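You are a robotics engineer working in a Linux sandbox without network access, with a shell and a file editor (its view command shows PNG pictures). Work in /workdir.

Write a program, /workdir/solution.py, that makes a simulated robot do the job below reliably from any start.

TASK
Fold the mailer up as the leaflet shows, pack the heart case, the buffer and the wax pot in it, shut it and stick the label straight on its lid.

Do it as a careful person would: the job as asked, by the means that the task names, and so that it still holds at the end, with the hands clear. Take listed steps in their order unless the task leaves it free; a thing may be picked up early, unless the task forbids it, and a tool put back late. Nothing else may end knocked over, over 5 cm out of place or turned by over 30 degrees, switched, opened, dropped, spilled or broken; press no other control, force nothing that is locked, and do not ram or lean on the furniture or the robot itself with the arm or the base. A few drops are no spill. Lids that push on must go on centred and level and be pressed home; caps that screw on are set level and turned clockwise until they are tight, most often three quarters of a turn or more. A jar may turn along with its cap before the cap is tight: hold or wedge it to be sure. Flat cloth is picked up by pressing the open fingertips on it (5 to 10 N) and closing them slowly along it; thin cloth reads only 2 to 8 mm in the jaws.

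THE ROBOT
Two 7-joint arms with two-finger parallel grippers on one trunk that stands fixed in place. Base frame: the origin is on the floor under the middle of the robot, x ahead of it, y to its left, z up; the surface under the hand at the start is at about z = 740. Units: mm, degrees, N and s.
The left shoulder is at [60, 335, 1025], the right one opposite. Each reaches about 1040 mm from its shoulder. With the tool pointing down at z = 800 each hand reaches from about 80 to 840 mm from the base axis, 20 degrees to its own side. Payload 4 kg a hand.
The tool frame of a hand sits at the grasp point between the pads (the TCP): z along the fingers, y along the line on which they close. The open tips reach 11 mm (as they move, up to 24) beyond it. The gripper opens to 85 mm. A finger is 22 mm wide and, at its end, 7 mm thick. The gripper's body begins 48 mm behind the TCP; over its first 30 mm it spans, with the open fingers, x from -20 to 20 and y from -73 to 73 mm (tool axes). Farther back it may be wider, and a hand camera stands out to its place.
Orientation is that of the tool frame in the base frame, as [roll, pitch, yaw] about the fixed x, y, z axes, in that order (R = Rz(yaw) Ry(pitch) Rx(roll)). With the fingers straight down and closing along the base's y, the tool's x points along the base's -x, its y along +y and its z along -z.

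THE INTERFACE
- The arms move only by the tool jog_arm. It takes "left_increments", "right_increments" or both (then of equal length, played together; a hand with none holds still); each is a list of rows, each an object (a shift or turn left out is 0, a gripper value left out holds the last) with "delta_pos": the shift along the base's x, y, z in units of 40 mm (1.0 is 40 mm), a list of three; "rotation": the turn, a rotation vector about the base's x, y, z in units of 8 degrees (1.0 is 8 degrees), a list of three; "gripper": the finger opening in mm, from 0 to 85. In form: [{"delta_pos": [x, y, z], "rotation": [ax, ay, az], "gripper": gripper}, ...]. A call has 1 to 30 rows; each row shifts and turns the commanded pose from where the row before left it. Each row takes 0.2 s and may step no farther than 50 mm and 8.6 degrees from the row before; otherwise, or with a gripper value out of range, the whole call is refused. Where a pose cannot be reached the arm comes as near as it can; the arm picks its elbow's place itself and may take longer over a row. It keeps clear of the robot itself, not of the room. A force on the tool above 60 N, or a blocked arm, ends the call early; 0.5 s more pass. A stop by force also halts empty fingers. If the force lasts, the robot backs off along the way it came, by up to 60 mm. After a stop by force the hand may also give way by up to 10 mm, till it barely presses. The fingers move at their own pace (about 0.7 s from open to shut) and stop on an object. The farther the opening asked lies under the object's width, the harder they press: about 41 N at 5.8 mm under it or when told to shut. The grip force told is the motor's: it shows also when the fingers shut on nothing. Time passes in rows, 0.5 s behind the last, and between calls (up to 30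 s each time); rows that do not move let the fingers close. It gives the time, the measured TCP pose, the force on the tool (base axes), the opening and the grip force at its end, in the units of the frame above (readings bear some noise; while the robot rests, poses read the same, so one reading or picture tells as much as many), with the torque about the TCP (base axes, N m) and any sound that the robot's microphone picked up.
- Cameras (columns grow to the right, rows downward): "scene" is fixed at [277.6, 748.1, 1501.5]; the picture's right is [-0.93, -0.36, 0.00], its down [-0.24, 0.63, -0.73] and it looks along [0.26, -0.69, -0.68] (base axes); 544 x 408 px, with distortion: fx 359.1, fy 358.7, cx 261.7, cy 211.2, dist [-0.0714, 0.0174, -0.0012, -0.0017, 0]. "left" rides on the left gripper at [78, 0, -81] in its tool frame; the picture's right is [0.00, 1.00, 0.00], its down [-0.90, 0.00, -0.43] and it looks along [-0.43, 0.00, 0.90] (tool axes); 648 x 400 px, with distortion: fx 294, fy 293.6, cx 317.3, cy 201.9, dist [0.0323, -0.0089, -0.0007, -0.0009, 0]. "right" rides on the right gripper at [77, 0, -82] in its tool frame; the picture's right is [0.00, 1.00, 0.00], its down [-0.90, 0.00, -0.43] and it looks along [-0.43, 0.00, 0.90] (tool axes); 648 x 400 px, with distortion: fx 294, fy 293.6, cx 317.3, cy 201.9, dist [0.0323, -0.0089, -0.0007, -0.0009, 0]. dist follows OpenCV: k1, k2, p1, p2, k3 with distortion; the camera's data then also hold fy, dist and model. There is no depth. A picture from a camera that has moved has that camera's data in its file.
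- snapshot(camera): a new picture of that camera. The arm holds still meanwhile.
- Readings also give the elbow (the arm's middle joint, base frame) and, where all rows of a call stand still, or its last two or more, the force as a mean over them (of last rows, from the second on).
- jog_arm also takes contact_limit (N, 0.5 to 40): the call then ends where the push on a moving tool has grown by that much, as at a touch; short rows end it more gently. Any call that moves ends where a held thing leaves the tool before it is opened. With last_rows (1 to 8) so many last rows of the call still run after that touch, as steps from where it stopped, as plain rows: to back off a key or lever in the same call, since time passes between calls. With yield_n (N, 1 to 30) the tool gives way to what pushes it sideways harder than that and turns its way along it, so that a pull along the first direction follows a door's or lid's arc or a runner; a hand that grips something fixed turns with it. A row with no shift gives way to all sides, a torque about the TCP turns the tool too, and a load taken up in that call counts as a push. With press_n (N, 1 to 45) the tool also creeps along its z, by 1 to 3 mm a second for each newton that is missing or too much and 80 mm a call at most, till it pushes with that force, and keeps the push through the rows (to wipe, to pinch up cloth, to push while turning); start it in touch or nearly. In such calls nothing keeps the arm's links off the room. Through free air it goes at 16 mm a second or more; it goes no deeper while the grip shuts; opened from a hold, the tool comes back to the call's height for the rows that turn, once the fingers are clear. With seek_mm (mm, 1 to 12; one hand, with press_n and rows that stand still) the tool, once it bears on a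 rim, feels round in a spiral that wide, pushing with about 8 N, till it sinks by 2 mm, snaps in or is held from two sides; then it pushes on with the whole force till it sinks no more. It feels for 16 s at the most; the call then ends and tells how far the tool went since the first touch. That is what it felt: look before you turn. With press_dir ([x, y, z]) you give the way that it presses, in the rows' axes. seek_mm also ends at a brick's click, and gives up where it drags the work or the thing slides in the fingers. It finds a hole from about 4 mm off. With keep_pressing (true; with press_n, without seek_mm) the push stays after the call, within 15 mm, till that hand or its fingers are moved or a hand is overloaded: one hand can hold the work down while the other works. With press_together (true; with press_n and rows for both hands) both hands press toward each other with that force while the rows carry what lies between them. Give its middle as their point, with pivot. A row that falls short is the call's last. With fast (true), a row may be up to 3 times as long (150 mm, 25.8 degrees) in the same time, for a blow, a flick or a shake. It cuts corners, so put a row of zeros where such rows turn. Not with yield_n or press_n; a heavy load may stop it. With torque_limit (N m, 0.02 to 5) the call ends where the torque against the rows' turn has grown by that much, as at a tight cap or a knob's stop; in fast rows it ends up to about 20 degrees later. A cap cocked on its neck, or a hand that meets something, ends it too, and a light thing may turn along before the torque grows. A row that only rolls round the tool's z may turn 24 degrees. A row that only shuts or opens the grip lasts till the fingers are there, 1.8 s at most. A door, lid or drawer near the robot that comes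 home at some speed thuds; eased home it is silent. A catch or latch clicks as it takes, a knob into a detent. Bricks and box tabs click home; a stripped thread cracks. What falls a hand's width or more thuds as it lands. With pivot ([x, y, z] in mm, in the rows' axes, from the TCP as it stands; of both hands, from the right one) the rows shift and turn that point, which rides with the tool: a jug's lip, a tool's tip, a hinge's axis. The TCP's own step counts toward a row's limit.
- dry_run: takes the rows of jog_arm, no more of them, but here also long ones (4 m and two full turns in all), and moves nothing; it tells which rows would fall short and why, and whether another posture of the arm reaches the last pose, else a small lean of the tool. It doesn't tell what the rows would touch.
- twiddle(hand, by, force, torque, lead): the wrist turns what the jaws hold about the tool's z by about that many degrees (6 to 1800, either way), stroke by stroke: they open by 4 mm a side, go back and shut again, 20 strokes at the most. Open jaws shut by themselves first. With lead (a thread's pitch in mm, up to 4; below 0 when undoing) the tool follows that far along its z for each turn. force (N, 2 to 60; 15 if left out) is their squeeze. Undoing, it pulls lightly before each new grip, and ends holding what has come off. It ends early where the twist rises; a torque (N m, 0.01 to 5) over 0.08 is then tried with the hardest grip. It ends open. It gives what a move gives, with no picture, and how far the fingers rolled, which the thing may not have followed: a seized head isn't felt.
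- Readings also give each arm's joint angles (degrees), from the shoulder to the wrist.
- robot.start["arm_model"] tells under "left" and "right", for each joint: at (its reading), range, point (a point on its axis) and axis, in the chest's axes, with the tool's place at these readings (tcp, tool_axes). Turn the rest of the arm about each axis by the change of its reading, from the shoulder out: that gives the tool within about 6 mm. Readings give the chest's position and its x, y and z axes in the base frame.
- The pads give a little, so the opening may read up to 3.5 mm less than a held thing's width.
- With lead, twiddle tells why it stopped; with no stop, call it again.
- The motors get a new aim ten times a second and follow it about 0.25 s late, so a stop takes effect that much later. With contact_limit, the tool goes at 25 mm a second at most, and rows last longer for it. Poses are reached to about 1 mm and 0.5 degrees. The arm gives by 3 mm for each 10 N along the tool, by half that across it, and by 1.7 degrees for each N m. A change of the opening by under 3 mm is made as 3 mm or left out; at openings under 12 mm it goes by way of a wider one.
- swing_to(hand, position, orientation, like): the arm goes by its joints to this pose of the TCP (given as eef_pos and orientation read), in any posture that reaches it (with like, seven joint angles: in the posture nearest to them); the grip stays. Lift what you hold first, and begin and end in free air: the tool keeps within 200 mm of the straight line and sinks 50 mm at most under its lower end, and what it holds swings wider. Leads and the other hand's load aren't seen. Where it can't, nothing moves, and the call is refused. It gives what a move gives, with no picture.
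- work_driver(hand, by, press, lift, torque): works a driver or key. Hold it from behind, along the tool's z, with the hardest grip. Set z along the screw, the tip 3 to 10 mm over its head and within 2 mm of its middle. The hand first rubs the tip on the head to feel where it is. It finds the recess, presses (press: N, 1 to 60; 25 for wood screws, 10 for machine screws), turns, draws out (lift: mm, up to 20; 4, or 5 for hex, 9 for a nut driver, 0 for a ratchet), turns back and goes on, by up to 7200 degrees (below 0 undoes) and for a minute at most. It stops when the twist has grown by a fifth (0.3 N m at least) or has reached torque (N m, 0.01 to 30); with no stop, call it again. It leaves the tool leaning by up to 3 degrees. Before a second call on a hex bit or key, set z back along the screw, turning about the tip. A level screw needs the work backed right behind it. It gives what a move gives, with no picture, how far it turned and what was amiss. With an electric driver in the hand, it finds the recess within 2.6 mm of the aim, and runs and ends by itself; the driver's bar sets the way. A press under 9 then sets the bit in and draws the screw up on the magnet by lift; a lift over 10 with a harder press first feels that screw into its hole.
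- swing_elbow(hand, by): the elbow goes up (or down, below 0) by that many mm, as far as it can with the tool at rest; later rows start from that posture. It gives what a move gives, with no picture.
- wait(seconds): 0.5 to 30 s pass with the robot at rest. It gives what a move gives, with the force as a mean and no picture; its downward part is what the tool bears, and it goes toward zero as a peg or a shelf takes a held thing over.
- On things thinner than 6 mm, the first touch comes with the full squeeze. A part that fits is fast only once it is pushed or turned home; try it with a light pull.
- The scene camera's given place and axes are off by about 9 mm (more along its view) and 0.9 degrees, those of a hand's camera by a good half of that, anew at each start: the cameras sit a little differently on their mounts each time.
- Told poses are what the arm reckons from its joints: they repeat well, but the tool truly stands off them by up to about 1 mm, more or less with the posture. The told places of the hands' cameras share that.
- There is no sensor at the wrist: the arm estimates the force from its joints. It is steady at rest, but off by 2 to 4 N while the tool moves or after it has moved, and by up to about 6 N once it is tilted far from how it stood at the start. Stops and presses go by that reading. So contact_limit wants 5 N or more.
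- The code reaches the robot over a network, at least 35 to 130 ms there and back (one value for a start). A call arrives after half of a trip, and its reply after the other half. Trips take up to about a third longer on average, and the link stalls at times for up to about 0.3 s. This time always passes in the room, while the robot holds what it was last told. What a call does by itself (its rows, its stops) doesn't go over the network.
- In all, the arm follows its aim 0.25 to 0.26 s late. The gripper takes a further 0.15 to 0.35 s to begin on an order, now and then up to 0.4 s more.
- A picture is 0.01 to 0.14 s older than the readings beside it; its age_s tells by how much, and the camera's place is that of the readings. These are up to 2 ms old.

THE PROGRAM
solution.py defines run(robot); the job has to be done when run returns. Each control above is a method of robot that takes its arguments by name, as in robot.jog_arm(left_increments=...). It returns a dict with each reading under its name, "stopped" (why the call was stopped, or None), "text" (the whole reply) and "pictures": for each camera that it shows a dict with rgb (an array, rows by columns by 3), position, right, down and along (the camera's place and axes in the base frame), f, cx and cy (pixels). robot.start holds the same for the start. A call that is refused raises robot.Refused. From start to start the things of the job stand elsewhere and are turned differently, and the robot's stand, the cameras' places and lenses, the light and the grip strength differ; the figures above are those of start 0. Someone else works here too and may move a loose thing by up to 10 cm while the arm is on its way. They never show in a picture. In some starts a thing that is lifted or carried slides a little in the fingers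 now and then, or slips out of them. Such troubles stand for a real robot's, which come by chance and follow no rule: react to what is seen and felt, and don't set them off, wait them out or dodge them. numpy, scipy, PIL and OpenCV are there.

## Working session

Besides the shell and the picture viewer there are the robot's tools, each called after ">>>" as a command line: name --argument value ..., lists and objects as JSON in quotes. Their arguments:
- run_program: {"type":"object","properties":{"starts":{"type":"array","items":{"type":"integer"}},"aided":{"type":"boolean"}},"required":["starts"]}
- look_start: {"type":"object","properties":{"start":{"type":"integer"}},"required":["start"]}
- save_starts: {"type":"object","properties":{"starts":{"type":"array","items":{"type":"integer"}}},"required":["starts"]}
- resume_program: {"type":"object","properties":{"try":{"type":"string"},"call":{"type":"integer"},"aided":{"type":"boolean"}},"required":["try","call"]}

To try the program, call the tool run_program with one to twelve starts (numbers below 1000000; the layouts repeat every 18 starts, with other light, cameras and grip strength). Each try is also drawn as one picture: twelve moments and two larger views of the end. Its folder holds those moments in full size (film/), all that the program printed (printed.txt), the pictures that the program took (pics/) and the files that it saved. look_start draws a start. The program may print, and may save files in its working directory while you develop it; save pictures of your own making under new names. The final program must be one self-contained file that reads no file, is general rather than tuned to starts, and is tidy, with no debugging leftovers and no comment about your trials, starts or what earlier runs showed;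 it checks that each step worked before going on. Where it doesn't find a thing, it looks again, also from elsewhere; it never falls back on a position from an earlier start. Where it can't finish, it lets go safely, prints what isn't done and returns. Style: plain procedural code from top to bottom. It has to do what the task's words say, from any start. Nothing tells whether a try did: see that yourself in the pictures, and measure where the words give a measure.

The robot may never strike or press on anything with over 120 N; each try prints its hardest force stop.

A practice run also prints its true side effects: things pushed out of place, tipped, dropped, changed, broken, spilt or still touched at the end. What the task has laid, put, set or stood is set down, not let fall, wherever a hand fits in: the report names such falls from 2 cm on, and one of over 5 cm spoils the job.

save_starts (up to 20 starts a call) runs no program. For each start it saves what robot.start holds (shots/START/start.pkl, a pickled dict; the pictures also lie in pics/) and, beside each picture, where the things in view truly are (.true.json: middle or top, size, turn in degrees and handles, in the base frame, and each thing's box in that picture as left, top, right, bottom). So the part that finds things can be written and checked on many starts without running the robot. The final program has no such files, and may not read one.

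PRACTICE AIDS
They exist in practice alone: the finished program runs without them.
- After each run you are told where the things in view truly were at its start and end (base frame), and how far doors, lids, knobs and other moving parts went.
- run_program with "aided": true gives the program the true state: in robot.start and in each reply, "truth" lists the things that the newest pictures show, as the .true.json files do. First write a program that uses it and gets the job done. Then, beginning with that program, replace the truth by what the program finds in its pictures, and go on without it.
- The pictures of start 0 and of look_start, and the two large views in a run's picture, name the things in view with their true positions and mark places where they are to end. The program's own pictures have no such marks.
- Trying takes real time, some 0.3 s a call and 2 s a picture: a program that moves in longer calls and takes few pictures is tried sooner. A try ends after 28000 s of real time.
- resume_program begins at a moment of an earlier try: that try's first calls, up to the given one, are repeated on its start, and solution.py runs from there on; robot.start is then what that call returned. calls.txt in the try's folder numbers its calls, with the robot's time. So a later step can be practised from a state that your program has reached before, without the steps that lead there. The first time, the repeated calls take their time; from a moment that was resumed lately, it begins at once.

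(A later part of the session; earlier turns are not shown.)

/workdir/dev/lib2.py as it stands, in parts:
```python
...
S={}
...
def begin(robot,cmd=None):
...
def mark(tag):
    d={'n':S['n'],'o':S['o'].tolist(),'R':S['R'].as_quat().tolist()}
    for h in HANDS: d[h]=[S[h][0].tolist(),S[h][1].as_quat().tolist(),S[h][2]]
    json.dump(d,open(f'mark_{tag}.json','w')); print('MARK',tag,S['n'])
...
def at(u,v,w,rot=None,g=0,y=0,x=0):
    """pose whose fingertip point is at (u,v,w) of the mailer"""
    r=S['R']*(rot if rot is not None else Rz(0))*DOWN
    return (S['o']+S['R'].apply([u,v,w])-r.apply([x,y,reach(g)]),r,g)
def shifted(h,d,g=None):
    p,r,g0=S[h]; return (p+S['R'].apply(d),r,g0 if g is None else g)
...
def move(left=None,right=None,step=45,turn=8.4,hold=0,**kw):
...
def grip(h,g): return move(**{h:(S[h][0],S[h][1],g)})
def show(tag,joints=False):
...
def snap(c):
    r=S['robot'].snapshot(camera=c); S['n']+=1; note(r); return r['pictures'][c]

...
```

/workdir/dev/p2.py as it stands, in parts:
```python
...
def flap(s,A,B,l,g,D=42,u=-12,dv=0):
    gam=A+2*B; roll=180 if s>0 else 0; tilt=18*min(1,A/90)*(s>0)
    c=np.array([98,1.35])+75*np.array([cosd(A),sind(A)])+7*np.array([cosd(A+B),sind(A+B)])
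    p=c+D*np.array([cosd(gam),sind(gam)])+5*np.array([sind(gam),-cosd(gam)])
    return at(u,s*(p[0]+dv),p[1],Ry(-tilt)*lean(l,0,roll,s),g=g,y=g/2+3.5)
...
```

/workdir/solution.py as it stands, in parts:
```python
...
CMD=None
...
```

```bash
cd /workdir; ls; ls dev; cat dev/mk.py; cat dev/lib2.py; cat dev/p2.py
```

```text
dev
pics
runs
shots
solution.py
start0
cam.py
e1.py
e2.py
e3.py
g1.py
g2.py
g3.py
g4.py
g5.py
g6.py
g7.py
g8.py
geo.py
kin.py
last.sh
layouts.py
leaf.py
lib0.py
lib1.py
lib2.py
mk.py
mont.py
p1.py
p2.py
pr.sh
s1.py
s10.py
s11.py
s12.py
s2.py
s3.py
s4.py
s5.py
s6.py
s7.py
s8.py
s9.py
# mk.py body.py [markfile]  -> solution.py
import sys,pickle,json
model=pickle.load(open('/workdir/shots/0/start.pkl','rb'))['arm_model']
cmd=json.load(open(sys.argv[2])) if len(sys.argv)>2 else None
open('/workdir/solution.py','w').write(open('/workdir/dev/kin.py').read()+f'MODEL={model!r}\nCMD={cmd!r}\n'+open('/workdir/dev/lib2.py').read()+open(sys.argv[1]).read())
import numpy as np, cv2, json, time
from scipy.spatial.transform import Rotation as Rot
HANDS=('left','right')
DOWN=Rot.from_matrix(np.diag([-1.,1,-1]))
def Rx(a): return Rot.from_euler('x',a,degrees=True)
def Ry(a): return Rot.from_euler('y',a,degrees=True)
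def Rz(a): return Rot.from_euler('z',a,degrees=True)
def cosd(a): return np.cos(np.radians(a))
def sind(a): return np.sin(np.radians(a))
S={}
def reach(g): return np.sqrt(57**2-(g/2-6)**2)-32.7
def measured(h):
    return np.array(S['r'][h+'_eef_pos'],float), Rot.from_euler('xyz', S['r'][h+'_orientation'], degrees=True)
def begin(robot,cmd=None):
    S['robot']=robot; S['r']=robot.start; S['T']={}; S['t0']=time.time(); S['n']=0
    for h in HANDS:
        p,r=measured(h); g=S['r'][h+'_opening']
        S[h]=(p,r,min(85,max(0,round(g))))
    note(robot.start)
    S['model']=robot.start.get('arm_model',MODEL)
    if cmd:
        S['n']=cmd['n']; S['o']=np.array(cmd['o']); S['R']=Rot.from_quat(cmd['R'])
        for h in HANDS: S[h]=(np.array(cmd[h][0]),Rot.from_quat(cmd[h][1]),cmd[h][2])
def mark(tag):
    d={'n':S['n'],'o':S['o'].tolist(),'R':S['R'].as_quat().tolist()}
    for h in HANDS: d[h]=[S[h][0].tolist(),S[h][1].as_quat().tolist(),S[h][2]]
    json.dump(d,open(f'mark_{tag}.json','w')); print('MARK',tag,S['n'])
def note(r):
    for t in r.get('truth',[]) or []: S['T'][t['name']]=t
    S['seen']=[t['name'] for t in r.get('truth',[]) or []]
def true_frame():
    t=S['T']['mailer']; set_frame(t['centre'][0],t['centre'][1],t['yaw']+90)
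def set_frame(x,y,a,z=0,tilt=0):
    S['R']=Rz(a)*Ry(-tilt); S['o']=np.array([x,y,740.+z])+Rz(a).apply([-59,0,0])+S['R'].apply([59,0,0])
def at(u,v,w,rot=None,g=0,y=0,x=0):
    """pose whose fingertip point is at (u,v,w) of the mailer"""
    r=S['R']*(rot if rot is not None else Rz(0))*DOWN
    return (S['o']+S['R'].apply([u,v,w])-r.apply([x,y,reach(g)]),r,g)
def shifted(h,d,g=None):
    p,r,g0=S[h]; return (p+S['R'].apply(d),r,g0 if g is None else g)
def backed(h,d,g=None):
    p,r,g0=S[h]; return (p-r.apply([0,0,d]),r,g0 if g is None else g)
def tip(h):
    p,r=measured(h); g=S['r'][h+'_opening']
    return S['R'].inv().apply(p+r.apply([0,0,reach(g)])-S['o'])
def move(left=None,right=None,step=45,turn=8.4,hold=0,**kw):
    paths={h:([w] if isinstance(w,tuple) else list(w)) for h,w in zip(HANDS,(left,right)) if w is not None}
    n=max(map(len,paths.values()))
    rows={h:[] for h in paths}
    for k in range(n):
        seg={}
        for h,w in paths.items():
            p1,r1,g1=w[min(k,len(w)-1)]; p0,r0,g0=S[h]
            seg[h]=(p1-p0,(r1*r0.inv()).as_rotvec(degrees=True),g1); S[h]=(p1,r1,g1)
        m=int(max(1,*[np.ceil(max(np.linalg.norm(d)/step,np.linalg.norm(a)/turn)-1e-6) for d,a,g in seg.values()]))
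        for h,(d,a,g) in seg.items():
            rows[h]+=[{'delta_pos':(d/m/40).tolist(),'rotation':(a/m/8).tolist(),'gripper':float(g)}]*m
    for h in rows: rows[h]+=[{'gripper':float(S[h][2])}]*hold
    total=len(next(iter(rows.values())))
    for i in range(0,total,30):
        r=S['r']=S['robot'].jog_arm(**{h+'_increments':rows[h][i:i+30] for h in rows},**kw); S['n']+=1
        note(r)
        if r['stopped']:
            print('STOP',r['stopped'][:150])
            for h in rows: S[h]=(*measured(h),S[h][2])
            if 'contact_limit' not in kw: show('stopped'); raise Halt()
            break
        for h in rows:
            if i+30>=total and (np.linalg.norm(measured(h)[0]-S[h][0])>28 or np.degrees((measured(h)[1]*S[h][1].inv()).magnitude())>6):
                show('FELL SHORT '+h,1); print(r['text']); raise Halt()
    return r
class Halt(Exception): pass
def grip(h,g): return move(**{h:(S[h][0],S[h][1],g)})
def show(tag,joints=False):
    r=S['r']
    s=f"#{S['n']} t{r['time_s']:.0f} {tag}:"
    for h in HANDS:
        s+=f" {h[0].upper()}{np.round(tip(h),1).tolist()} g{r[h+'_opening']:.1f} F{np.round(S['R'].inv().apply(r[h+'_wrist_force'])).astype(int).tolist()}"
        e=np.degrees((measured(h)[1]*S[h][1].inv()).magnitude())
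        if e>2: s+=f' ROT{e:.0f}'
    print(s.replace(', ',','),'gap %.0f/%.0f'%clearance(S['model'],r))
    if joints: print('     ',*[str(np.round(r[h+'_joint angles']).astype(int).tolist())+str(np.round(r[h+'_elbow']).astype(int).tolist()) for h in HANDS])
    extra=[l for l in r['text'].split('\n') if not l.startswith(('left','right','chest','time_s','stopped','stops so'))]
    if extra: print('   ',' | '.join(extra)[:300])
    angles()
def angles():
    short=lambda n:''.join(w[0] for w in n.split()[1:]) if n not in('mailer lid',) else 'lid'
    if 'mailer' not in S['T']: return
    m=S['T']['mailer']
    print('     ',np.array(m['centre']).astype(int).tolist(),m['yaw']+90,m.get('tilt'),' '.join(f"{short(n)}={S['T'][n]['now']:.0f}" for n in sorted(S['seen']) if abs(S['T'][n].get('now',0))>1))
def snap(c):
    r=S['robot'].snapshot(camera=c); S['n']+=1; note(r); return r['pictures'][c]

def pause(t):
    S['r']=S['robot'].wait(seconds=t); S['n']+=1; note(S['r'])
def lean(l,az,roll,s=1): return Rz(-az*s)*Rx(-l*s)*Rz(roll*s)
def swing(h,pose,like):
    p,r,g=pose
    S['r']=S['robot'].swing_to(hand=h,position=p.tolist(),orientation=r.as_euler('xyz',degrees=True).tolist(),like=like); S['n']+=1; note(S['r'])
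    S[h]=(p,r,S[h][2])
def turned(pose,pivot,rot):
    p,r,g=pose; c=S['o']+S['R'].apply(pivot); q=S['R']*rot*S['R'].inv()
    return (c+q.apply(p-c),q*r,g)
def jaw(pose,g): return (pose[0],pose[1],g)
def rolled(pose,rho): return turned(pose,[0,-149*np.sign(rho),0],Rx(rho))
def front_wall():
    G=50; Y=G/2+3.5; V=0
    LR=lean(45,0,180)
    swing('left',at(45,120,200,lean(30,0,180)),[0,45,-15,90,10,50,-30])
    move(left=[at(45,45,110,LR),at(45,42,16,LR)],right=[at(-155,V,100,g=G),at(-155,V,12,g=G)])
    move(left=at(35,43,-12,LR),right=at(-152,V,0,Rz(-5),g=G),step=9); show('down')
    move(right=[at(-135,V+Y,0,Rz(-5),g=G,y=Y)],step=4)
    move(right=[at(-140,V-Y,0,Rz(-5)*Rx(10),g=G,y=-Y),at(-134,V-Y,0.3,Rz(5)*Rx(10),g=G,y=-Y)],turn=3); show('yaw')
    move(right=[at(u,V-Y,w,Rz(5)*Rx(10),g=G,y=-Y) for u,w in [(-131,14),(-120,30)]]+[at(u,V,w,g=G) for u,w in [(-100,48),(-70,58),(-48,56),(-30,47),(-17,33),(-14,27)]],step=14); show('lift')
    pause(7); show('held')
    move(right=[at(u,V,w,g=G+4) for u,w in [(-48,56),(-90,65)]],step=20); show('free')
HOLD=Rx(10)*Rz(-90)
def holder(rho=0): return rolled(at(-59,-30,42,HOLD),rho)
def take_front(u=-62):
    move(right=[at(u,-40,100,HOLD,g=54),at(u,-30,44,HOLD,g=54)],step=35)
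    move(right=holder(),hold=2); show('grip',1)
def drag(x,y,a):
    move(left=[shifted('left',[0,10,40]),at(90,200,110,lean(60,8,180))],right=[at(-85,-10,105,g=54)])
    take_front()
    set_frame(x,y,a,z=2); p2=holder(); set_frame(x,y,a)
    move(right=[p2,holder()],step=20,turn=5); show('dragged',1)
def backgrip(th,rho=0,g=0,out=0):
    p=at(114+out*sind(15),80+out*cosd(15),1.35,lean(90,15,180))
    return jaw(rolled(turned(p,[59,0,1.35],Ry(-th)),rho),g)
def back_wall():
    move(left=backgrip(0,17,36,95),right=holder(17),turn=5); show('rolled',1); snap('left')
    move(left=backgrip(0,17,36),step=30); grip('left',0); show('gripped',1)
    P=[(15,17),(30,16),(45,13),(60,9),(75,4),(90,0)]
    move(left=[backgrip(*p) for p in P],right=[holder(p[1]) for p in P],turn=6); show('up',1)
    move(left=shifted('left',[0,0,-4]))
    grip('right',44); move(right=backed('right',65)); show('R off')
def ear(s,e,th,roll,out=0,D=38):
    off=11*abs(cosd(th))+4.5*sind(th)+1.35+out
    return at(e*(59-D*sind(th)+off*cosd(th)),s*(95+D*cosd(th)+off*sind(th)),14,lean(50,0,roll,s))
def fold_ear(s,e,roll):
    h='left' if s>0 else 'right'
    move(**{h:[at(e*100,s*185,40,lean(50,0,roll,s)),ear(s,e,0,roll,26)]})
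    move(**{h:[ear(s,e,th,roll) for th in(10,30,50,70,90,110,130,145,160)]},step=14,hold=12); show('ear160')
    move(**{h:[ear(s,e,th,roll,3) for th in(130,100,70)]+[at(e*20,s*185,45,lean(50,0,roll,s))]},step=30); show('ear free')
def flap(s,A,B,l,g,D=42,u=-12,dv=0):
    gam=A+2*B; roll=180 if s>0 else 0; tilt=18*min(1,A/90)*(s>0)
    c=np.array([98,1.35])+75*np.array([cosd(A),sind(A)])+7*np.array([cosd(A+B),sind(A+B)])
    p=c+D*np.array([cosd(gam),sind(gam)])+5*np.array([sind(gam),-cosd(gam)])
    return at(u,s*(p[0]+dv),p[1],Ry(-tilt)*lean(l,0,roll,s),g=g,y=g/2+3.5)
def under(s,hold):
    h,o=HANDS[::s]; roll=180 if s>0 else 0
    move(**{h:[at(-12,s*285,45,lean(53,0,roll,s)),at(-12,s*280,16,lean(53,0,roll,s))],o:[hold,rolled(hold,10*s)]}); show('rolled',1)
    move(**{h:at(-12,s*226,16,lean(53,0,roll,s))},step=30)
    move(**{h:flap(s,20,0,53,0),o:hold},turn=4); show('under')
def roll_over(s):
    h='left' if s>0 else 'right'
    go=lambda P,**k: move(**{h:[flap(s,*a) for a in P]},**k)
    go([(32,1,53,0),(45,2,52,0),(60,4,50,0),(75,6,45,0),(90,8,40,0)],step=20); show('A90',1)
    go([(90,14,36,12),(90,20,32,24),(90,26,29,36),(90,32,26,48),(90,38,23,58),(90,45,20,62)],step=20); show('B45',1); mark('B45'+h)
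    go([(90,51,18,59),(90,56,15,55),(90,62,12,49),(90,68,10,42)],step=20); show('B68')
    go([(90,74,8,34),(90,80,5,26),(90,85,2,18)],step=20); show('B85')
    go([(90,90,0,9.7)]); show('B90')
    grip(h,0); show('pinch',1)
def run(robot):
    begin(robot,CMD); true_frame()
    try:
        front_wall(); mark('front'); true_frame()
        drag(490,-20,0); mark('dragged')
        back_wall(); mark('back')
        move(right=at(-100,-185,110,lean(50,0,0,-1)))
        fold_ear(-1,-1,0); fold_ear(-1,1,0); mark('ears')
        under(-1,S['left']); roll_over(-1); mark('right'); snap('scene'); snap('right')
    except Halt: pass
    print('real',time.time()-S['t0'])
```

```bash
cd /workdir; cat dev/kin.py; cat dev/geo.py; cat dev/cam.py; cat dev/pr.sh dev/last.sh; ls runs runs/034_start0
```

```text
import numpy as np
from scipy.spatial.transform import Rotation as Rot
def rotm(ax,a):
    K=np.array([[0,-ax[2],ax[1]],[ax[2],0,-ax[0]],[-ax[1],ax[0],0]]);return np.eye(3)+np.sin(a)*K+(1-np.cos(a))*K@K
def fk(m,q,chest=np.array([0,0,1025.])):
    R=np.eye(3);t=np.zeros(3);pts=[];axs=[]
    for a0,p,ax,a in zip(m['at'],m['point'],m['axis'],q):
        p=R@np.array(p)+t; ax=R@(np.array(ax)/np.linalg.norm(ax)); pts.append(p+chest);axs.append(ax)
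        r=rotm(ax,np.radians(a-a0)); R=r@R; t=r@(t-p)+p
    return np.array(pts),np.array(axs),R@np.array(m['tcp'])+t+chest,R@np.array(m['tool_axes']).T
def reach_(g): return np.sqrt(57**2-(g/2-6)**2)-32.7
def hand_spheres(g):
    """(x,y,z,r) in the tool frame"""
    t=reach_(g);s=[]
    for sg in(-1,1):
        for z in(4,12,20,28,36):
            for x in(-7,0,7): s.append((x,sg*(g/2+3.5),t-z,4))
            if z>4:
                for x in(-5,5): s.append((x,sg*(g/2+8),t-z,5))
        a=np.array([sg*(g/2+25),t-52]); b=np.array([sg*(55+8*g/85),-65-25*g/85]); c=np.array([sg*(g/2+10),t-45]); d=np.array([sg*13,-80])
        for f in np.linspace(0,1,5):
            for x in(-9,9):
                p=a+(b-a)*f; s.append((x,p[0],p[1],9))
                p=c+(d-c)*f; s.append((x*1.3,p[0],p[1],7))
    s+=[(0,y,-70,19) for y in(-15,15)]+[(0,y,-88,19) for y in(-23,0,23)]
    s+=[(0,0,-z,40) for z in(135,160,185,210,235,260,285)]+[(x,y,-112,10) for x,y in[(28,0),(-28,0),(20,20),(20,-20),(-20,20),(-20,-20),(0,28),(0,-28)]]
    s+=[(-48,y,-z,11) for y in(-10,10) for z in(96,115)]
    s+=[(84,0,-101,19),(62,0,-115,7),(48,0,-121,7)]+[(62,y,-158,19) for y in(-28,0,28)]
    return np.array(s,float)
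def arm_spheres(pts):
    s=[]
    for i,j,r in[(1,3,48),(3,5,44)]:
        for f in np.linspace(0,1,9): s.append((*(pts[i]+(pts[j]-pts[i])*f),r+(8 if f in(0,1) else 0)))
    return np.array(s)
def spheres(m,q,g,p=None,R=None):
    pts,_,p0,R0=fk(m,q)
    if p is None: p,R=p0,R0
    h=hand_spheres(g); h[:,:3]=h[:,:3]@R.T+p
    return h,arm_spheres(pts)
def gap(a,b):
    return (np.linalg.norm(a[:,None,:3]-b[None,:,:3],axis=2)-a[:,None,3]-b[None,:,3]).min()
def clearance(model,r):
    o={}
    for h in('left','right'):
        o[h]=spheres(model[h],r[h+'_joint angles'],r[h+'_opening'],np.array(r[h+'_eef_pos']),Rot.from_euler('xyz',r[h+'_orientation'],degrees=True).as_matrix())
    L,R=o['left'],o['right']
    return gap(L[0],R[0]),min(gap(L[1],R[1]),gap(L[0],R[1]),gap(L[1],R[0]))
import sys; sys.path.insert(0,'/workdir/dev')
from kin import *
import cv2
exec(open('/workdir/dev/lib2.py').read())
def mirror(P): return [(u,-v) for u,v in P]
def sym(P): return P+mirror(P)[::-1]
PAN={'floor':(None,None,sym([(-59,98),(59,98)])),
 'front':('floor',((-59,0),(0,1)),sym([(-59,94.5),(-134,94.5)])),
 'back':('floor',((59,0),(0,-1)),sym([(59,94.5),(134,94.5)])),
 'lid':('back',((134,0),(0,-1)),sym([(134,87),(248,87)])),
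 'flap':('lid',((248,0),(0,-1)),sym([(248,81),(305,81),(317,69)]))}
for s,n in((1,'L'),(-1,'R')):
    m=(lambda P:P) if s>0 else mirror
    PAN['fe'+n]=('front',((0,95*s),(s,0)),m([(-61,95),(-61,149),(-120,149),(-130,139),(-130,95)]))
    PAN['be'+n]=('back',((0,95*s),(s,0)),m([(61,95),(61,149),(120,149),(130,139),(130,95)]))
    PAN['wing'+n]=('lid',((0,87*s),(s,0)),m([(140,87),(148,112),(165,136),(187,151),(220,151),(242,87)]))
    PAN['out'+n]=('floor',((0,98*s),(s,0)),m([(-59,98),(59,98),(59,173),(-59,173)]))
    PAN['top'+n]=('out'+n,((0,173*s),(s,0)),m([(-57,173),(57,173),(57,180),(-57,180)]))
    PAN['in'+n]=('top'+n,((0,180*s),(s,0)),m([(-55,180),(55,180),(52,250),(-52,250)]))
def place(name,P,A):
    P=np.c_[P,np.full(len(P),1.35)]
    while PAN[name][0]:
        (p,ax)=PAN[name][1]; p=np.array([*p,1.35])
        P=Rot.from_rotvec(np.array([*ax,0.])*A.get(name,0),degrees=True).apply(P-p)+p
        name=PAN[name][0]
    return P
def fill(poly,d=4):
    poly=np.array(poly,np.float32); lo,hi=poly.min(0),poly.max(0)
    G=np.array([(u,v) for u in np.arange(lo[0],hi[0],d) for v in np.arange(lo[1],hi[1],d)])
    G=G[[cv2.pointPolygonTest(poly,(float(u),float(v)),False)>=0 for u,v in G]]
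    E=np.vstack([np.linspace(a,b,int(np.linalg.norm(b-a)/2)+2) for a,b in zip(poly,np.roll(poly,1,0))])
    return np.vstack([G,E])
PTS={n:fill(PAN[n][2]) for n in PAN}
def hs(pose):
    p,r,g=pose; h=hand_spheres(g); h[:,:3]=r.apply(h[:,:3])+p; return h
def check(tag,pose,A,other=None,hand='left',frame=None):
    """gaps of fingertips (t) and of the rest of the hand to each panel"""
    h=hs(pose); loc=hand_spheres(pose[2]); tipmask=loc[:,2]>reach(pose[2])-14
    s=f'{tag}:'
    for n in PAN:
        P=S['R'].apply(place(n,PTS[n],A))+S['o']
        d=(np.linalg.norm(h[:,None,:3]-P[None],axis=2).min(1)-h[:,3]-1.35)
        a,b=d[tipmask].min(),d[~tipmask].min()
        if min(a,b)<7:
            k=np.where(~tipmask)[0][d[~tipmask].argmin()]
            s+=f' {n} t{a:.0f}/{b:.0f}'+(f'@{(loc[k,:3]*[1,1,-1]+[0,0,reach(pose[2])]).round().astype(int).tolist()}'.replace(' ','') if b<4 else '')
    low=(h[~tipmask,2]-h[~tipmask,3]).min()-740
    w=pose[0]-pose[1].apply([0,0,310]); sh=np.array([60,335 if hand=='left' else -335,1025])
    s+=f' | low {low:.0f} wrist {np.linalg.norm(w-sh):.0f}'
    if other is not None: s+=f' other {gap(h,hs(other)):.0f}'
    print(s)
import pickle
ARM=pickle.load(open('/workdir/shots/0/start.pkl','rb'))['arm_model']
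LO=np.array([r[0] for r in ARM['left']['range']]); HI=np.array([r[1] for r in ARM['left']['range']])
def ik(hand,pose,q,pref=None,it=60):
    q=np.array(q,float); p1,r1=pose[0],pose[1]
    for i in range(it):
        pts,axs,p,R=fk(ARM[hand],q)
        e=np.r_[(p1-p)/300,(r1*Rot.from_matrix(R).inv()).as_rotvec()]
        J=np.vstack([np.cross(axs,p-pts).T/300,axs.T])
        W=np.where((q>=HI-1e-6)|(q<=LO+1e-6),0.05,1.0)
        Jw=J*W; Ji=(Jw.T@np.linalg.inv(Jw@Jw.T+1e-4*np.eye(6)))*W[:,None]
        dq=Ji@e
        if pref is not None and i<it-8: dq+=(np.eye(7)-Ji@J)@np.radians(np.array(pref)-q)*0.2
        dq*=min(1,0.3/(abs(dq).max()+1e-9)); q=np.clip(q+np.degrees(dq),LO,HI)
        if pref is None and np.linalg.norm(e)<1e-4: break
    return q,np.linalg.norm(e[:3])*300+np.degrees(np.linalg.norm(e[3:])),pts[3]
def follow(hand,poses,q,pref=None,tags=None):
    for k,P in enumerate(poses):
        q,e,el=ik(hand,P,q,pref)
        print(tags[k] if tags else k,np.round(q).astype(int).tolist(),'elbow',np.round(el).astype(int).tolist(),'ERR %.0f'%e if e>0.5 else '')
    return q
import pickle,numpy as np,cv2,json
def load(path):
    c=json.load(open(path[:-4]+'.json'))
    for k in ['position','right','down','along','dist']: c[k]=np.array(c[k],float)
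    c['rgb']=cv2.imread(path)[...,::-1].copy()
    return c
def proj(c,P):
    d=P-c['position']; z=d@c['along']; x=d@c['right']/z; y=d@c['down']/z
    k1,k2,p1,p2,k3=c['dist']; r2=x*x+y*y; s=1+k1*r2+k2*r2*r2+k3*r2**3
    return np.stack([c['f']*(x*s+2*p1*x*y+p2*(r2+2*x*x))+c['cx'],c['fy']*(y*s+p1*(r2+2*y*y)+2*p2*x*y)+c['cy']],-1)
def ortho(c,cen,ang,z,ur,vr,s):
    a=np.radians(ang);U=np.array([np.cos(a),np.sin(a),0]);V=np.array([-np.sin(a),np.cos(a),0])
    v,u=np.meshgrid(np.arange(vr[1],vr[0],-s),np.arange(ur[1],ur[0],-s))
    P=np.array([cen[0],cen[1],z])+u[...,None]*U+v[...,None]*V
    uv=proj(c,P).astype(np.float32)
    return cv2.remap(c['rgb'],uv[...,0],uv[...,1],cv2.INTER_CUBIC)
def grid(im,ur,vr,s,step=50):
    im=im.copy()
    for u in range(-500,500,step):
        y=int(round((ur[1]-u)/s)); 
        for v in range(-500,500,step):
            x=int(round((vr[1]-v)/s)); cv2.drawMarker(im,(x,y),(255,0,0),cv2.MARKER_CROSS,7)
        cv2.putText(im,str(u),(2,y),0,0.4,(255,255,0))
    for v in range(-500,500,step):
        cv2.putText(im,str(v),(int((vr[1]-v)/s),12),0,0.4,(255,255,0))
    return im
grep -v '^left\|^right\|^chest\|^time' $(sh /workdir/dev/last.sh)/printed.txt | cut -c1-200 | sed -n "${1:-1},${2:-200}p"
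ls -d /workdir/runs/* | tail -1
runs:
002_start0
003_start0
004_start0
005_start0
006_start0
007_start0
008_start0
009_start0
010_start0
011_start0
012_start0
013_start0
013_start11
013_start2
013_start5
014_start0
015_start0
016_start0
017_start0
018_start0
019_start0
020_start0
021_start0
022_start0
023_start0
024_start0
025_start0
026_start0
027_start0
028_start0
029_start0
030_start0
031_start0
032_start0
033_start0
034_start0

runs/034_start0:
calls.txt
film
film.png
mark_B45right.json
mark_back.json
mark_dragged.json
mark_ears.json
mark_front.json
mark_right.json
pics
printed.txt
solution.py
```

View /workdir/runs/034_start0/film.png

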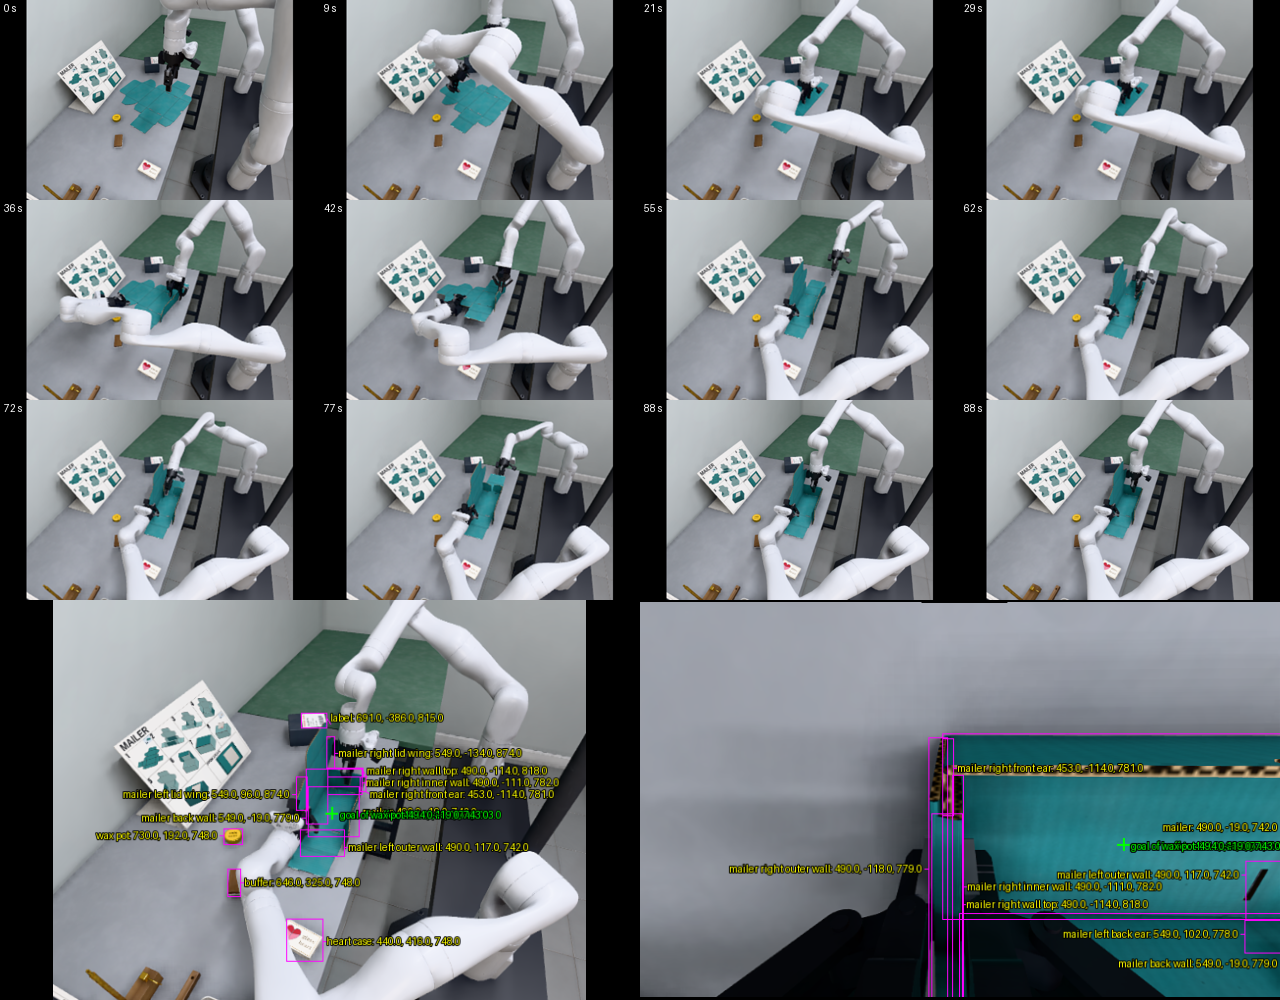

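```bash
cd /workdir; sh dev/pr.sh 30 120; ls runs/034_start0/pics; cat shots/0/pics/000_scene.true.json | head -c 3000
```

```text
MARK back 20
#23 t62 ear160: L[59.0,79.8,57.5] g2.9 F[2,1,6] R[-34.3,-64.6,13.7] g0.0 F[1,0,2] gap 166/387
      [488, -18, 742] -1.0 0 bw=90 fw=82 rfe=153 rwt=1
#24 t64 ear free: L[59.1,79.9,57.5] g3.3 F[2,2,6] R[-21.2,-185.3,44.7] g0.0 F[-1,-1,2] gap 269/507
      [489, -19, 742] 0.0 0 bw=90 rfe=85 riw=1 rwt=1
#26 t72 ear160: L[59.3,80.0,57.6] g3.3 F[3,2,4] R[32.8,-64.6,13.8] g0.0 F[-3,1,1] gap 147/379
      [490, -19, 742] 0.0 0 bw=90 rbe=155 rfe=85 rlw=1 rwt=1
#27 t74 ear free: L[59.3,79.9,57.5] g3.3 F[2,2,5] R[19.8,-184.6,44.4] g0.0 F[1,0,0] gap 261/502
      [490, -19, 742] 0.0 0 bw=90 rbe=86 riw=1 rlw=1 rwt=1
MARK ears 27
#28 t76 rolled: L[59.4,89.4,67.1] g3.3 F[2,-2,4] R[-12.4,-280.4,15.0] g0.0 F[0,1,1] gap 374/554
      [-45, 107, -77, 88, 11, 43, 103][336, 624, 905] [-68, 96, -83, 98, 46, 62, 166][205, -723, 984]
      [490, -17, 763] 0.0 8 bw=90 lfe=-16 low=2 lwt=5 riw=1 rwt=1
#30 t78 under: L[59.9,82.2,57.8] g3.3 F[0,7,6] R[-12.5,-218.0,36.0] g0.0 F[0,-1,0] gap 302/541
      [490, -17, 741] 0.0 0 bw=90 lfe=-16 lwt=1 riw=8 row=16 rwt=9
#31 t81 A90: L[59.8,81.9,57.6] g2.9 F[1,6,6] R[-12.4,-92.4,122.3] g0.0 F[0,0,-1] gap 188/446
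      [-43, 100, -74, 91, 13, 38, 98][356, 621, 957] [-42, 69, -83, 109, 46, 43, 130][340, -601, 1184]
      [490, -17, 741] 0.0 0 bw=90 lwt=1 rfe=90 riw=5 rlw=1 row=90 rwt=6
#32 t83 B45: L[59.8,81.8,57.7] g2.9 F[0,6,6] R[-12.4,-82.5,74.4] g62.5 F[-1,2,5] gap 142/370
      [-43, 100, -74, 91, 13, 38, 98][357, 621, 958] [-24, 58, -69, 106, 52, 46, 116][378, -485, 1253]
      [490, -17, 741] 0.0 0 bw=90 rbe=90 rfe=90 riw=20 rlw=1 row=90 rwt=63
MARK B45right 32
#33 t84 B68: L[59.8,81.7,57.8] g3.3 F[0,6,6] R[-11.9,-81.8,48.3] g42.9 F[-1,0,5] gap 134/318
      [490, -17, 741] 0.0 0 bw=90 rbe=90 rfe=89 riw=55 rlw=1 row=89 rwt=78
#34 t85 B85: L[59.4,80.3,57.6] g3.3 F[1,3,6] R[-12.1,-90.4,35.5] g18.0 F[2,3,2] gap 135/283
      [490, -19, 741] 0.0 0 bw=90 rbe=90 rfe=89 riw=90 rlw=1 row=89 rwt=79
#35 t86 B90: L[59.3,79.9,57.6] g3.3 F[1,3,6] R[-11.9,-93.9,35.5] g10.3 F[0,1,6] gap 134/276
      [490, -19, 741] 0.0 0 bw=90 rbe=90 rfe=90 riw=110 rlw=1 row=90 rwt=69
#36 t88 pinch: L[59.3,79.9,57.6] g3.3 F[1,3,6] R[-11.9,-94.3,35.5] g9.2 F[-1,0,4] gap 134/277
      [-43, 100, -73, 91, 13, 37, 98][358, 620, 960] [-6, 56, -58, 99, 55, 59, 107][401, -375, 1267]
      [490, -19, 742] 0.0 0 bw=90 rbe=90 rfe=90 riw=111 rlw=1 row=90 rwt=69
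MARK right 36
real 222.5505392551422
000_left.json
000_left.png
000_right.json
000_right.png
000_scene.json
000_scene.png
019_left.json
019_left.png
049_scene.json
049_scene.png
050_right.json
050_right.png
{"time_s": 0.0, "things": [{"name": "mailer", "centre": [517.0, -25.0, 741.0], "size": [196.0, 118.0, 3.0], "yaw": -106.0, "tilt": 0, "foot_top_z": [740.0, 743.0], "box": [246, 186, 313, 238]}, {"name": "heart case", "centre": [440.0, 416.0, 748.0], "size": [90.0, 56.0, 16.0], "yaw": 170.0, "tilt": 0, "foot_top_z": [740.0, 756.0], "box": [227, 325, 275, 368]}, {"name": "mailer inside", "top": [520.0, -26.0, 743.0], "size": [152.0, 91.0], "yaw": -106.0}, {"name": "buffer", "centre": [646.0, 325.0, 748.0], "size": [70.0, 40.0, 16.0], "yaw": 115.0, "tilt": 0, "foot_top_z": [740.0, 756.0], "box": [178, 274, 197, 302]}, {"name": "wax pot", "centre": [730.0, 192.0, 748.0], "size": [50.0, 50.0, 17.0], "yaw": 25.0, "tilt": 0, "foot_top_z": [740.0, 757.0], "box": [174, 233, 193, 249]}, {"name": "label", "centre": [691.0, -386.0, 815.0], "size": [100.0, 91.0, 0.0], "yaw": -65.0, "tilt": 0, "foot_top_z": [814.0, 816.0], "box": [253, 116, 269, 130]}, {"name": "mailer right outer wall", "centre": [478.0, -155.0, 741.0], "moves": "turns", "axis": [-0.96, 0.28, 0.0], "pivot": [489.0, -119.0, 741.0], "now": -0.0, "shut_open": [90.0, 0.0], "box": [282, 176, 325, 201]}, {"name": "mailer right wall top", "centre": [467.0, -194.0, 741.0], "moves": "turns", "axis": [-0.96, 0.28, 0.0], "pivot": [468.0, -191.0, 741.0], "now": 0.0, "shut_open": [90.0, 0.0], "box": [296, 175, 325, 187]}, {"name": "mailer right back ear", "centre": [573.0, -168.0, 741.0], "handles": [[564.0, -187.0, 741.0]], "moves": "turns", "axis": [-0.96, 0.28, 0.0], "pivot": [583.0, -143.0, 741.0], "now": 0.0, "shut_open":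 [90.0, 0.0], "box": [264, 172, 284, 186]}, {"name": "mailer right inner wall", "centre": [455.0, -233.0, 741.0], "handles": [[447.0, -261.0, 741.0]], "moves": "turns", "axis": [-0.96, 0.28, 0.0], "pivot": [466.0, -198.0, 741.0], "now": 0.0, "shut_open": [90.0, 0.0], "box": [296, 164, 335, 186]}, {"name": "mailer right front ear", "centre": [391.0, -114.0, 741.0], "handles": [[389.0, -135.0, 741.0]], "moves": "turns", "axis": [-0.96, 0.28, 0.0], "pivot": [396.0, -88.0, 741.0], "now": -0.0, "shut_open": [90.0, 0.0], "box": [313, 192, 336, 210]}, {"name": "mailer back wall", "centre": [609.0, -52.0, 741.0], "moves": "turns", "axis": [-0.28, -0.96, 0.0], "pivot": [573.0, -42.0, 741.0], "now": -0.0, "shut_open": [90.0, 0.0], "box": [227, 178, 281, 220]}, {"name": "mailer right lid wing", "centre": [667.0, -189.0, 741.0], "handles": [[669.0, -221.0, 741.0]], "moves": "turns", "axis": [-0.96, 0.28, 0.0], "pivot": [674.0, -162.0, 741.0], "now": 0.0, "shut_open": [90.0, 0.0], "box": [238, 161, 264, 179]}, {"name": "mailer left front ear", "centre": [460.0, 119.0, 741.0], "handles": [[469.0, 137.0, 741.0]], "moves": "turns", "axis": [0.96, -0.28, 0.0], "pivot": [450.0, 94.0, 741.0], "now": -0.0, "shut_open": [90.0, 0.0], "box": [269, 237, 299, 259]}, {"name": "mailer front wall", "centre": [424.0, 2.0, 741.0], "moves": "turns", "axis": [0.28, 0.96, 0.0], "pivot": [460.0, -8.0, 741.0], "now": 
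```

```bash
cd /workdir; python - <<'E'
s=open('dev/p2.py').read()
open('dev/base.py','w').write(s[:s.index('def run(robot):')])
E
cat > dev/b.sh <<'E'
# b.sh body [mark]
cat /workdir/dev/base.py $1 > /tmp/body.py; python /workdir/dev/mk.py /tmp/body.py $2
E
cat > dev/t1.py <<'E'
def run(robot):
    begin(robot,CMD)
    try:
        for k in range(4):
            move(right=shifted('right',[0,0,-3])); show('down')
        grip('right',14); show('open14')
        grip('right',30); show('open30')
        snap('right')
    except Halt: pass
E
sh dev/b.sh dev/t1.py runs/034_start0/mark_right.json
```

```text
(no output)
```

>>> resume_program --try "034_start0" --call 36 --aided true

```text
start 0: the program ran to its end; ended at 94 s after 7 calls; force stops 0; side effects: pk box back is still touched; pk box left back ear is still touched; pk box right inner is still touched; picture: runs/035_start0/film.png
truly, at the start (base frame, mm): mailer middle [517.0, -25.0, 741.0], turned -106.0 degrees; heart case middle [440.0, 416.0, 748.0], turned 170.0 degrees; mailer inside top [520.0, -26.0, 743.0], turned -106.0 degrees; buffer middle [646.0, 325.0, 748.0], turned 115.0 degrees; wax pot middle [730.0, 192.0, 748.0], turned 25.0 degrees; label middle [691.0, -386.0, 815.0], turned -65.0 degrees; mailer right outer wall middle [478.0, -155.0, 741.0], turned to -0.0 degrees (shut 90.0, open 0.0); mailer right wall top middle [467.0, -194.0, 741.0], turned to 0.0 degrees (shut 90.0, open 0.0); mailer right back ear middle [573.0, -168.0, 741.0], turned to 0.0 degrees (shut 90.0, open 0.0); mailer right inner wall middle [455.0, -233.0, 741.0], turned to 0.0 degrees (shut 90.0, open 0.0); mailer right front ear middle [391.0, -114.0, 741.0], turned to -0.0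 degrees (shut 90.0, open 0.0); mailer back wall middle [609.0, -52.0, 741.0], turned to -0.0 degrees (shut 90.0, open 0.0); mailer right lid wing middle [667.0, -189.0, 741.0], turned to 0.0 degrees (shut 90.0, open 0.0); mailer left front ear middle [460.0, 119.0, 741.0], turned to -0.0 degrees (shut 90.0, open 0.0); mailer front wall middle [424.0, 2.0, 741.0], turned to -0.0 degrees (shut 90.0, open 0.0); mailer lid middle [700.0, -79.0, 741.0], turned to -0.0 degrees (shut 90.0, open 0.0)
truly, at the end (base frame, mm): mailer middle [490.0, -19.0, 741.0], turned -90.0 degrees; heart case middle [440.0, 416.0, 748.0], turned 170.0 degrees; mailer inside top [494.0, -19.0, 743.0], turned -90.0 degrees; buffer middle [646.0, 325.0, 748.0], turned 115.0 degrees; wax pot middle [730.0, 192.0, 748.0], turned 25.0 degrees; label middle [691.0, -386.0, 815.0], turned -65.0 degrees; mailer right wall top middle [491.0, -116.0, 818.0], turned to 66.0 degrees (shut 90.0, open 0.0); mailer right inner wall middle [491.0, -102.0, 784.0], turned to 97.7 degrees (shut 90.0, open 0.0); mailer right outer wall middle [491.0, -118.0, 779.0], turned to 89.1 degrees (shut 90.0, open 0.0); mailer right front ear middle [453.0, -115.0, 781.0], turned to 89.4 degrees (shut 90.0, open 0.0); mailer left back ear middle [549.0, 102.0, 778.0], turned to 0.0 degrees (shut 90.0, open 0.0); mailer right back ear middle [523.0, -114.0, 778.0], turned to 89.5 degrees (shut 90.0, open 0.0); mailer left lid wing middle [549.0, 96.0, 874.0], turned to 0.2 degrees (shut 90.0, open 0.0); mailer left outer wall middle [490.0, 117.0, 742.0], turned to 0.3 degrees (shut 90.0, open 0.0); mailer right lid wing middle [549.0, -134.0, 874.0], turned to 1.3 degrees (shut 90.0, open 0.0); mailer back wall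 middle [549.0, -19.0, 779.0], turned to 89.9 degrees (shut 90.0, open 0.0)
truly, parts that move: mailer right outer wall turns from 90 (shut) to 0 (open) degrees: -0 at the start, -0 to 90.3 on the way, 89.1 at the end; mailer right wall top turns from 90 (shut) to 0 (open) degrees: 0 at the start, -0.1 to 79.1 on the way, 66 at the end; mailer right back ear turns from 90 (shut) to 0 (open) degrees: 0 at the start, -1 to 155.4 on the way, 89.5 at the end; mailer right inner wall turns from 90 (shut) to 0 (open) degrees: 0 at the start, 0 to 110.8 on the way, 97.7 at the end; mailer right front ear turns from 90 (shut) to 0 (open) degrees: -0 at the start, -36.2 to 152.8 on the way, 89.4 at the end; mailer back wall turns from 90 (shut) to 0 (open) degrees: -0 at the start, -0 to 89.9 on the way, 89.9 at the end; mailer right lid wing turns from 90 (shut) to 0 (open) degrees: 0 at the start, 0 to 1.4 on the way, 1.3 at the end; mailer left front ear turns from 90 (shut) to 0 (open) degrees: -0 at the start, -36.2 to -0 on the way, -16.4 at the end
#37 t88 down: L[59.3,80.0,57.7] g3.3 F[2,2,5] R[-12.0,-94.2,35.3] g9.2 F[-2,1,10] gap 134/276
      [490, -19, 741] 0.0 0 bw=90 rbe=90 rfe=90 riw=111 rlw=1 row=90 rwt=69
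#38 t89 down: L[59.3,80.0,57.7] g3.3 F[1,2,6] R[-12.0,-94.2,35.3] g9.2 F[-3,-1,19] gap 134/276
      [490, -19, 741] 0.0 0 bw=90 rbe=90 rfe=90 riw=111 rlw=1 row=90 rwt=69
#39 t90 down: L[59.2,80.0,57.7] g3.3 F[1,3,5] R[-11.9,-94.1,35.2] g9.2 F[-3,-2,24] gap 134/275
      [490, -19, 741] 0.0 0 bw=90 rbe=90 rfe=90 riw=111 rlw=1 row=90 rwt=69
#40 t91 down: L[59.2,80.0,57.7] g3.3 F[2,2,5] R[-11.9,-94.1,35.2] g9.2 F[-5,-3,31] gap 134/275
      [490, -19, 741] 0.0 0 bw=90 rbe=90 rfe=90 riw=111 rlw=1 row=90 rwt=70
#41 t93 open14: L[59.2,79.9,57.6] g3.3 F[1,2,6] R[-10.8,-93.4,35.2] g14.3 F[0,3,1] gap 133/275
      [490, -19, 741] 0.0 0 bw=90 rbe=90 rfe=90 riw=107 rlw=1 row=90 rwt=67
#42 t94 open30: L[59.2,79.9,57.6] g3.3 F[1,2,6] R[-12.1,-93.7,36.3] g30.4 F[-1,1,1] gap 134/276
      [490, -19, 741] 0.0 0 bw=90 rbe=90 rfe=89 riw=98 rlw=1 row=89 rwt=66
```

```bash
cd /workdir; cat > dev/t1.py <<'E'
def run(robot):
    begin(robot,CMD); s=-1; h='right'
    go=lambda P,**k: move(**{h:[flap(s,*a) for a in P]},**k)
    try:
        go([(90,51,18,59),(90,56,15,55),(90,62,12,49),(90,68,10,42)],step=20); show('B68')
        go([(90,74,8,34)]); show('B74')
        go([(90,80,5,26)]); show('B80')
        go([(90,85,2,18)]); show('B85'); mark('B85')
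        move(right=at(-12,-91,25,g=18)); show('25')
        for w in (15,10,7,4):
            move(right=at(-12,-91,w,g=18),step=5); show('w%d'%w)
        move(right=at(-12,-93,4,g=14)); show('14'); print(S['r']['text'])
        move(right=at(-12,-94.5,4,g=10)); show('10');
        grip('right',0); show('pinch')
        grip('right',30); show('open30')
        snap('right')
    except Halt: pass
E
sh dev/b.sh dev/t1.py runs/034_start0/mark_B45right.json
```

```text
(no output)
```

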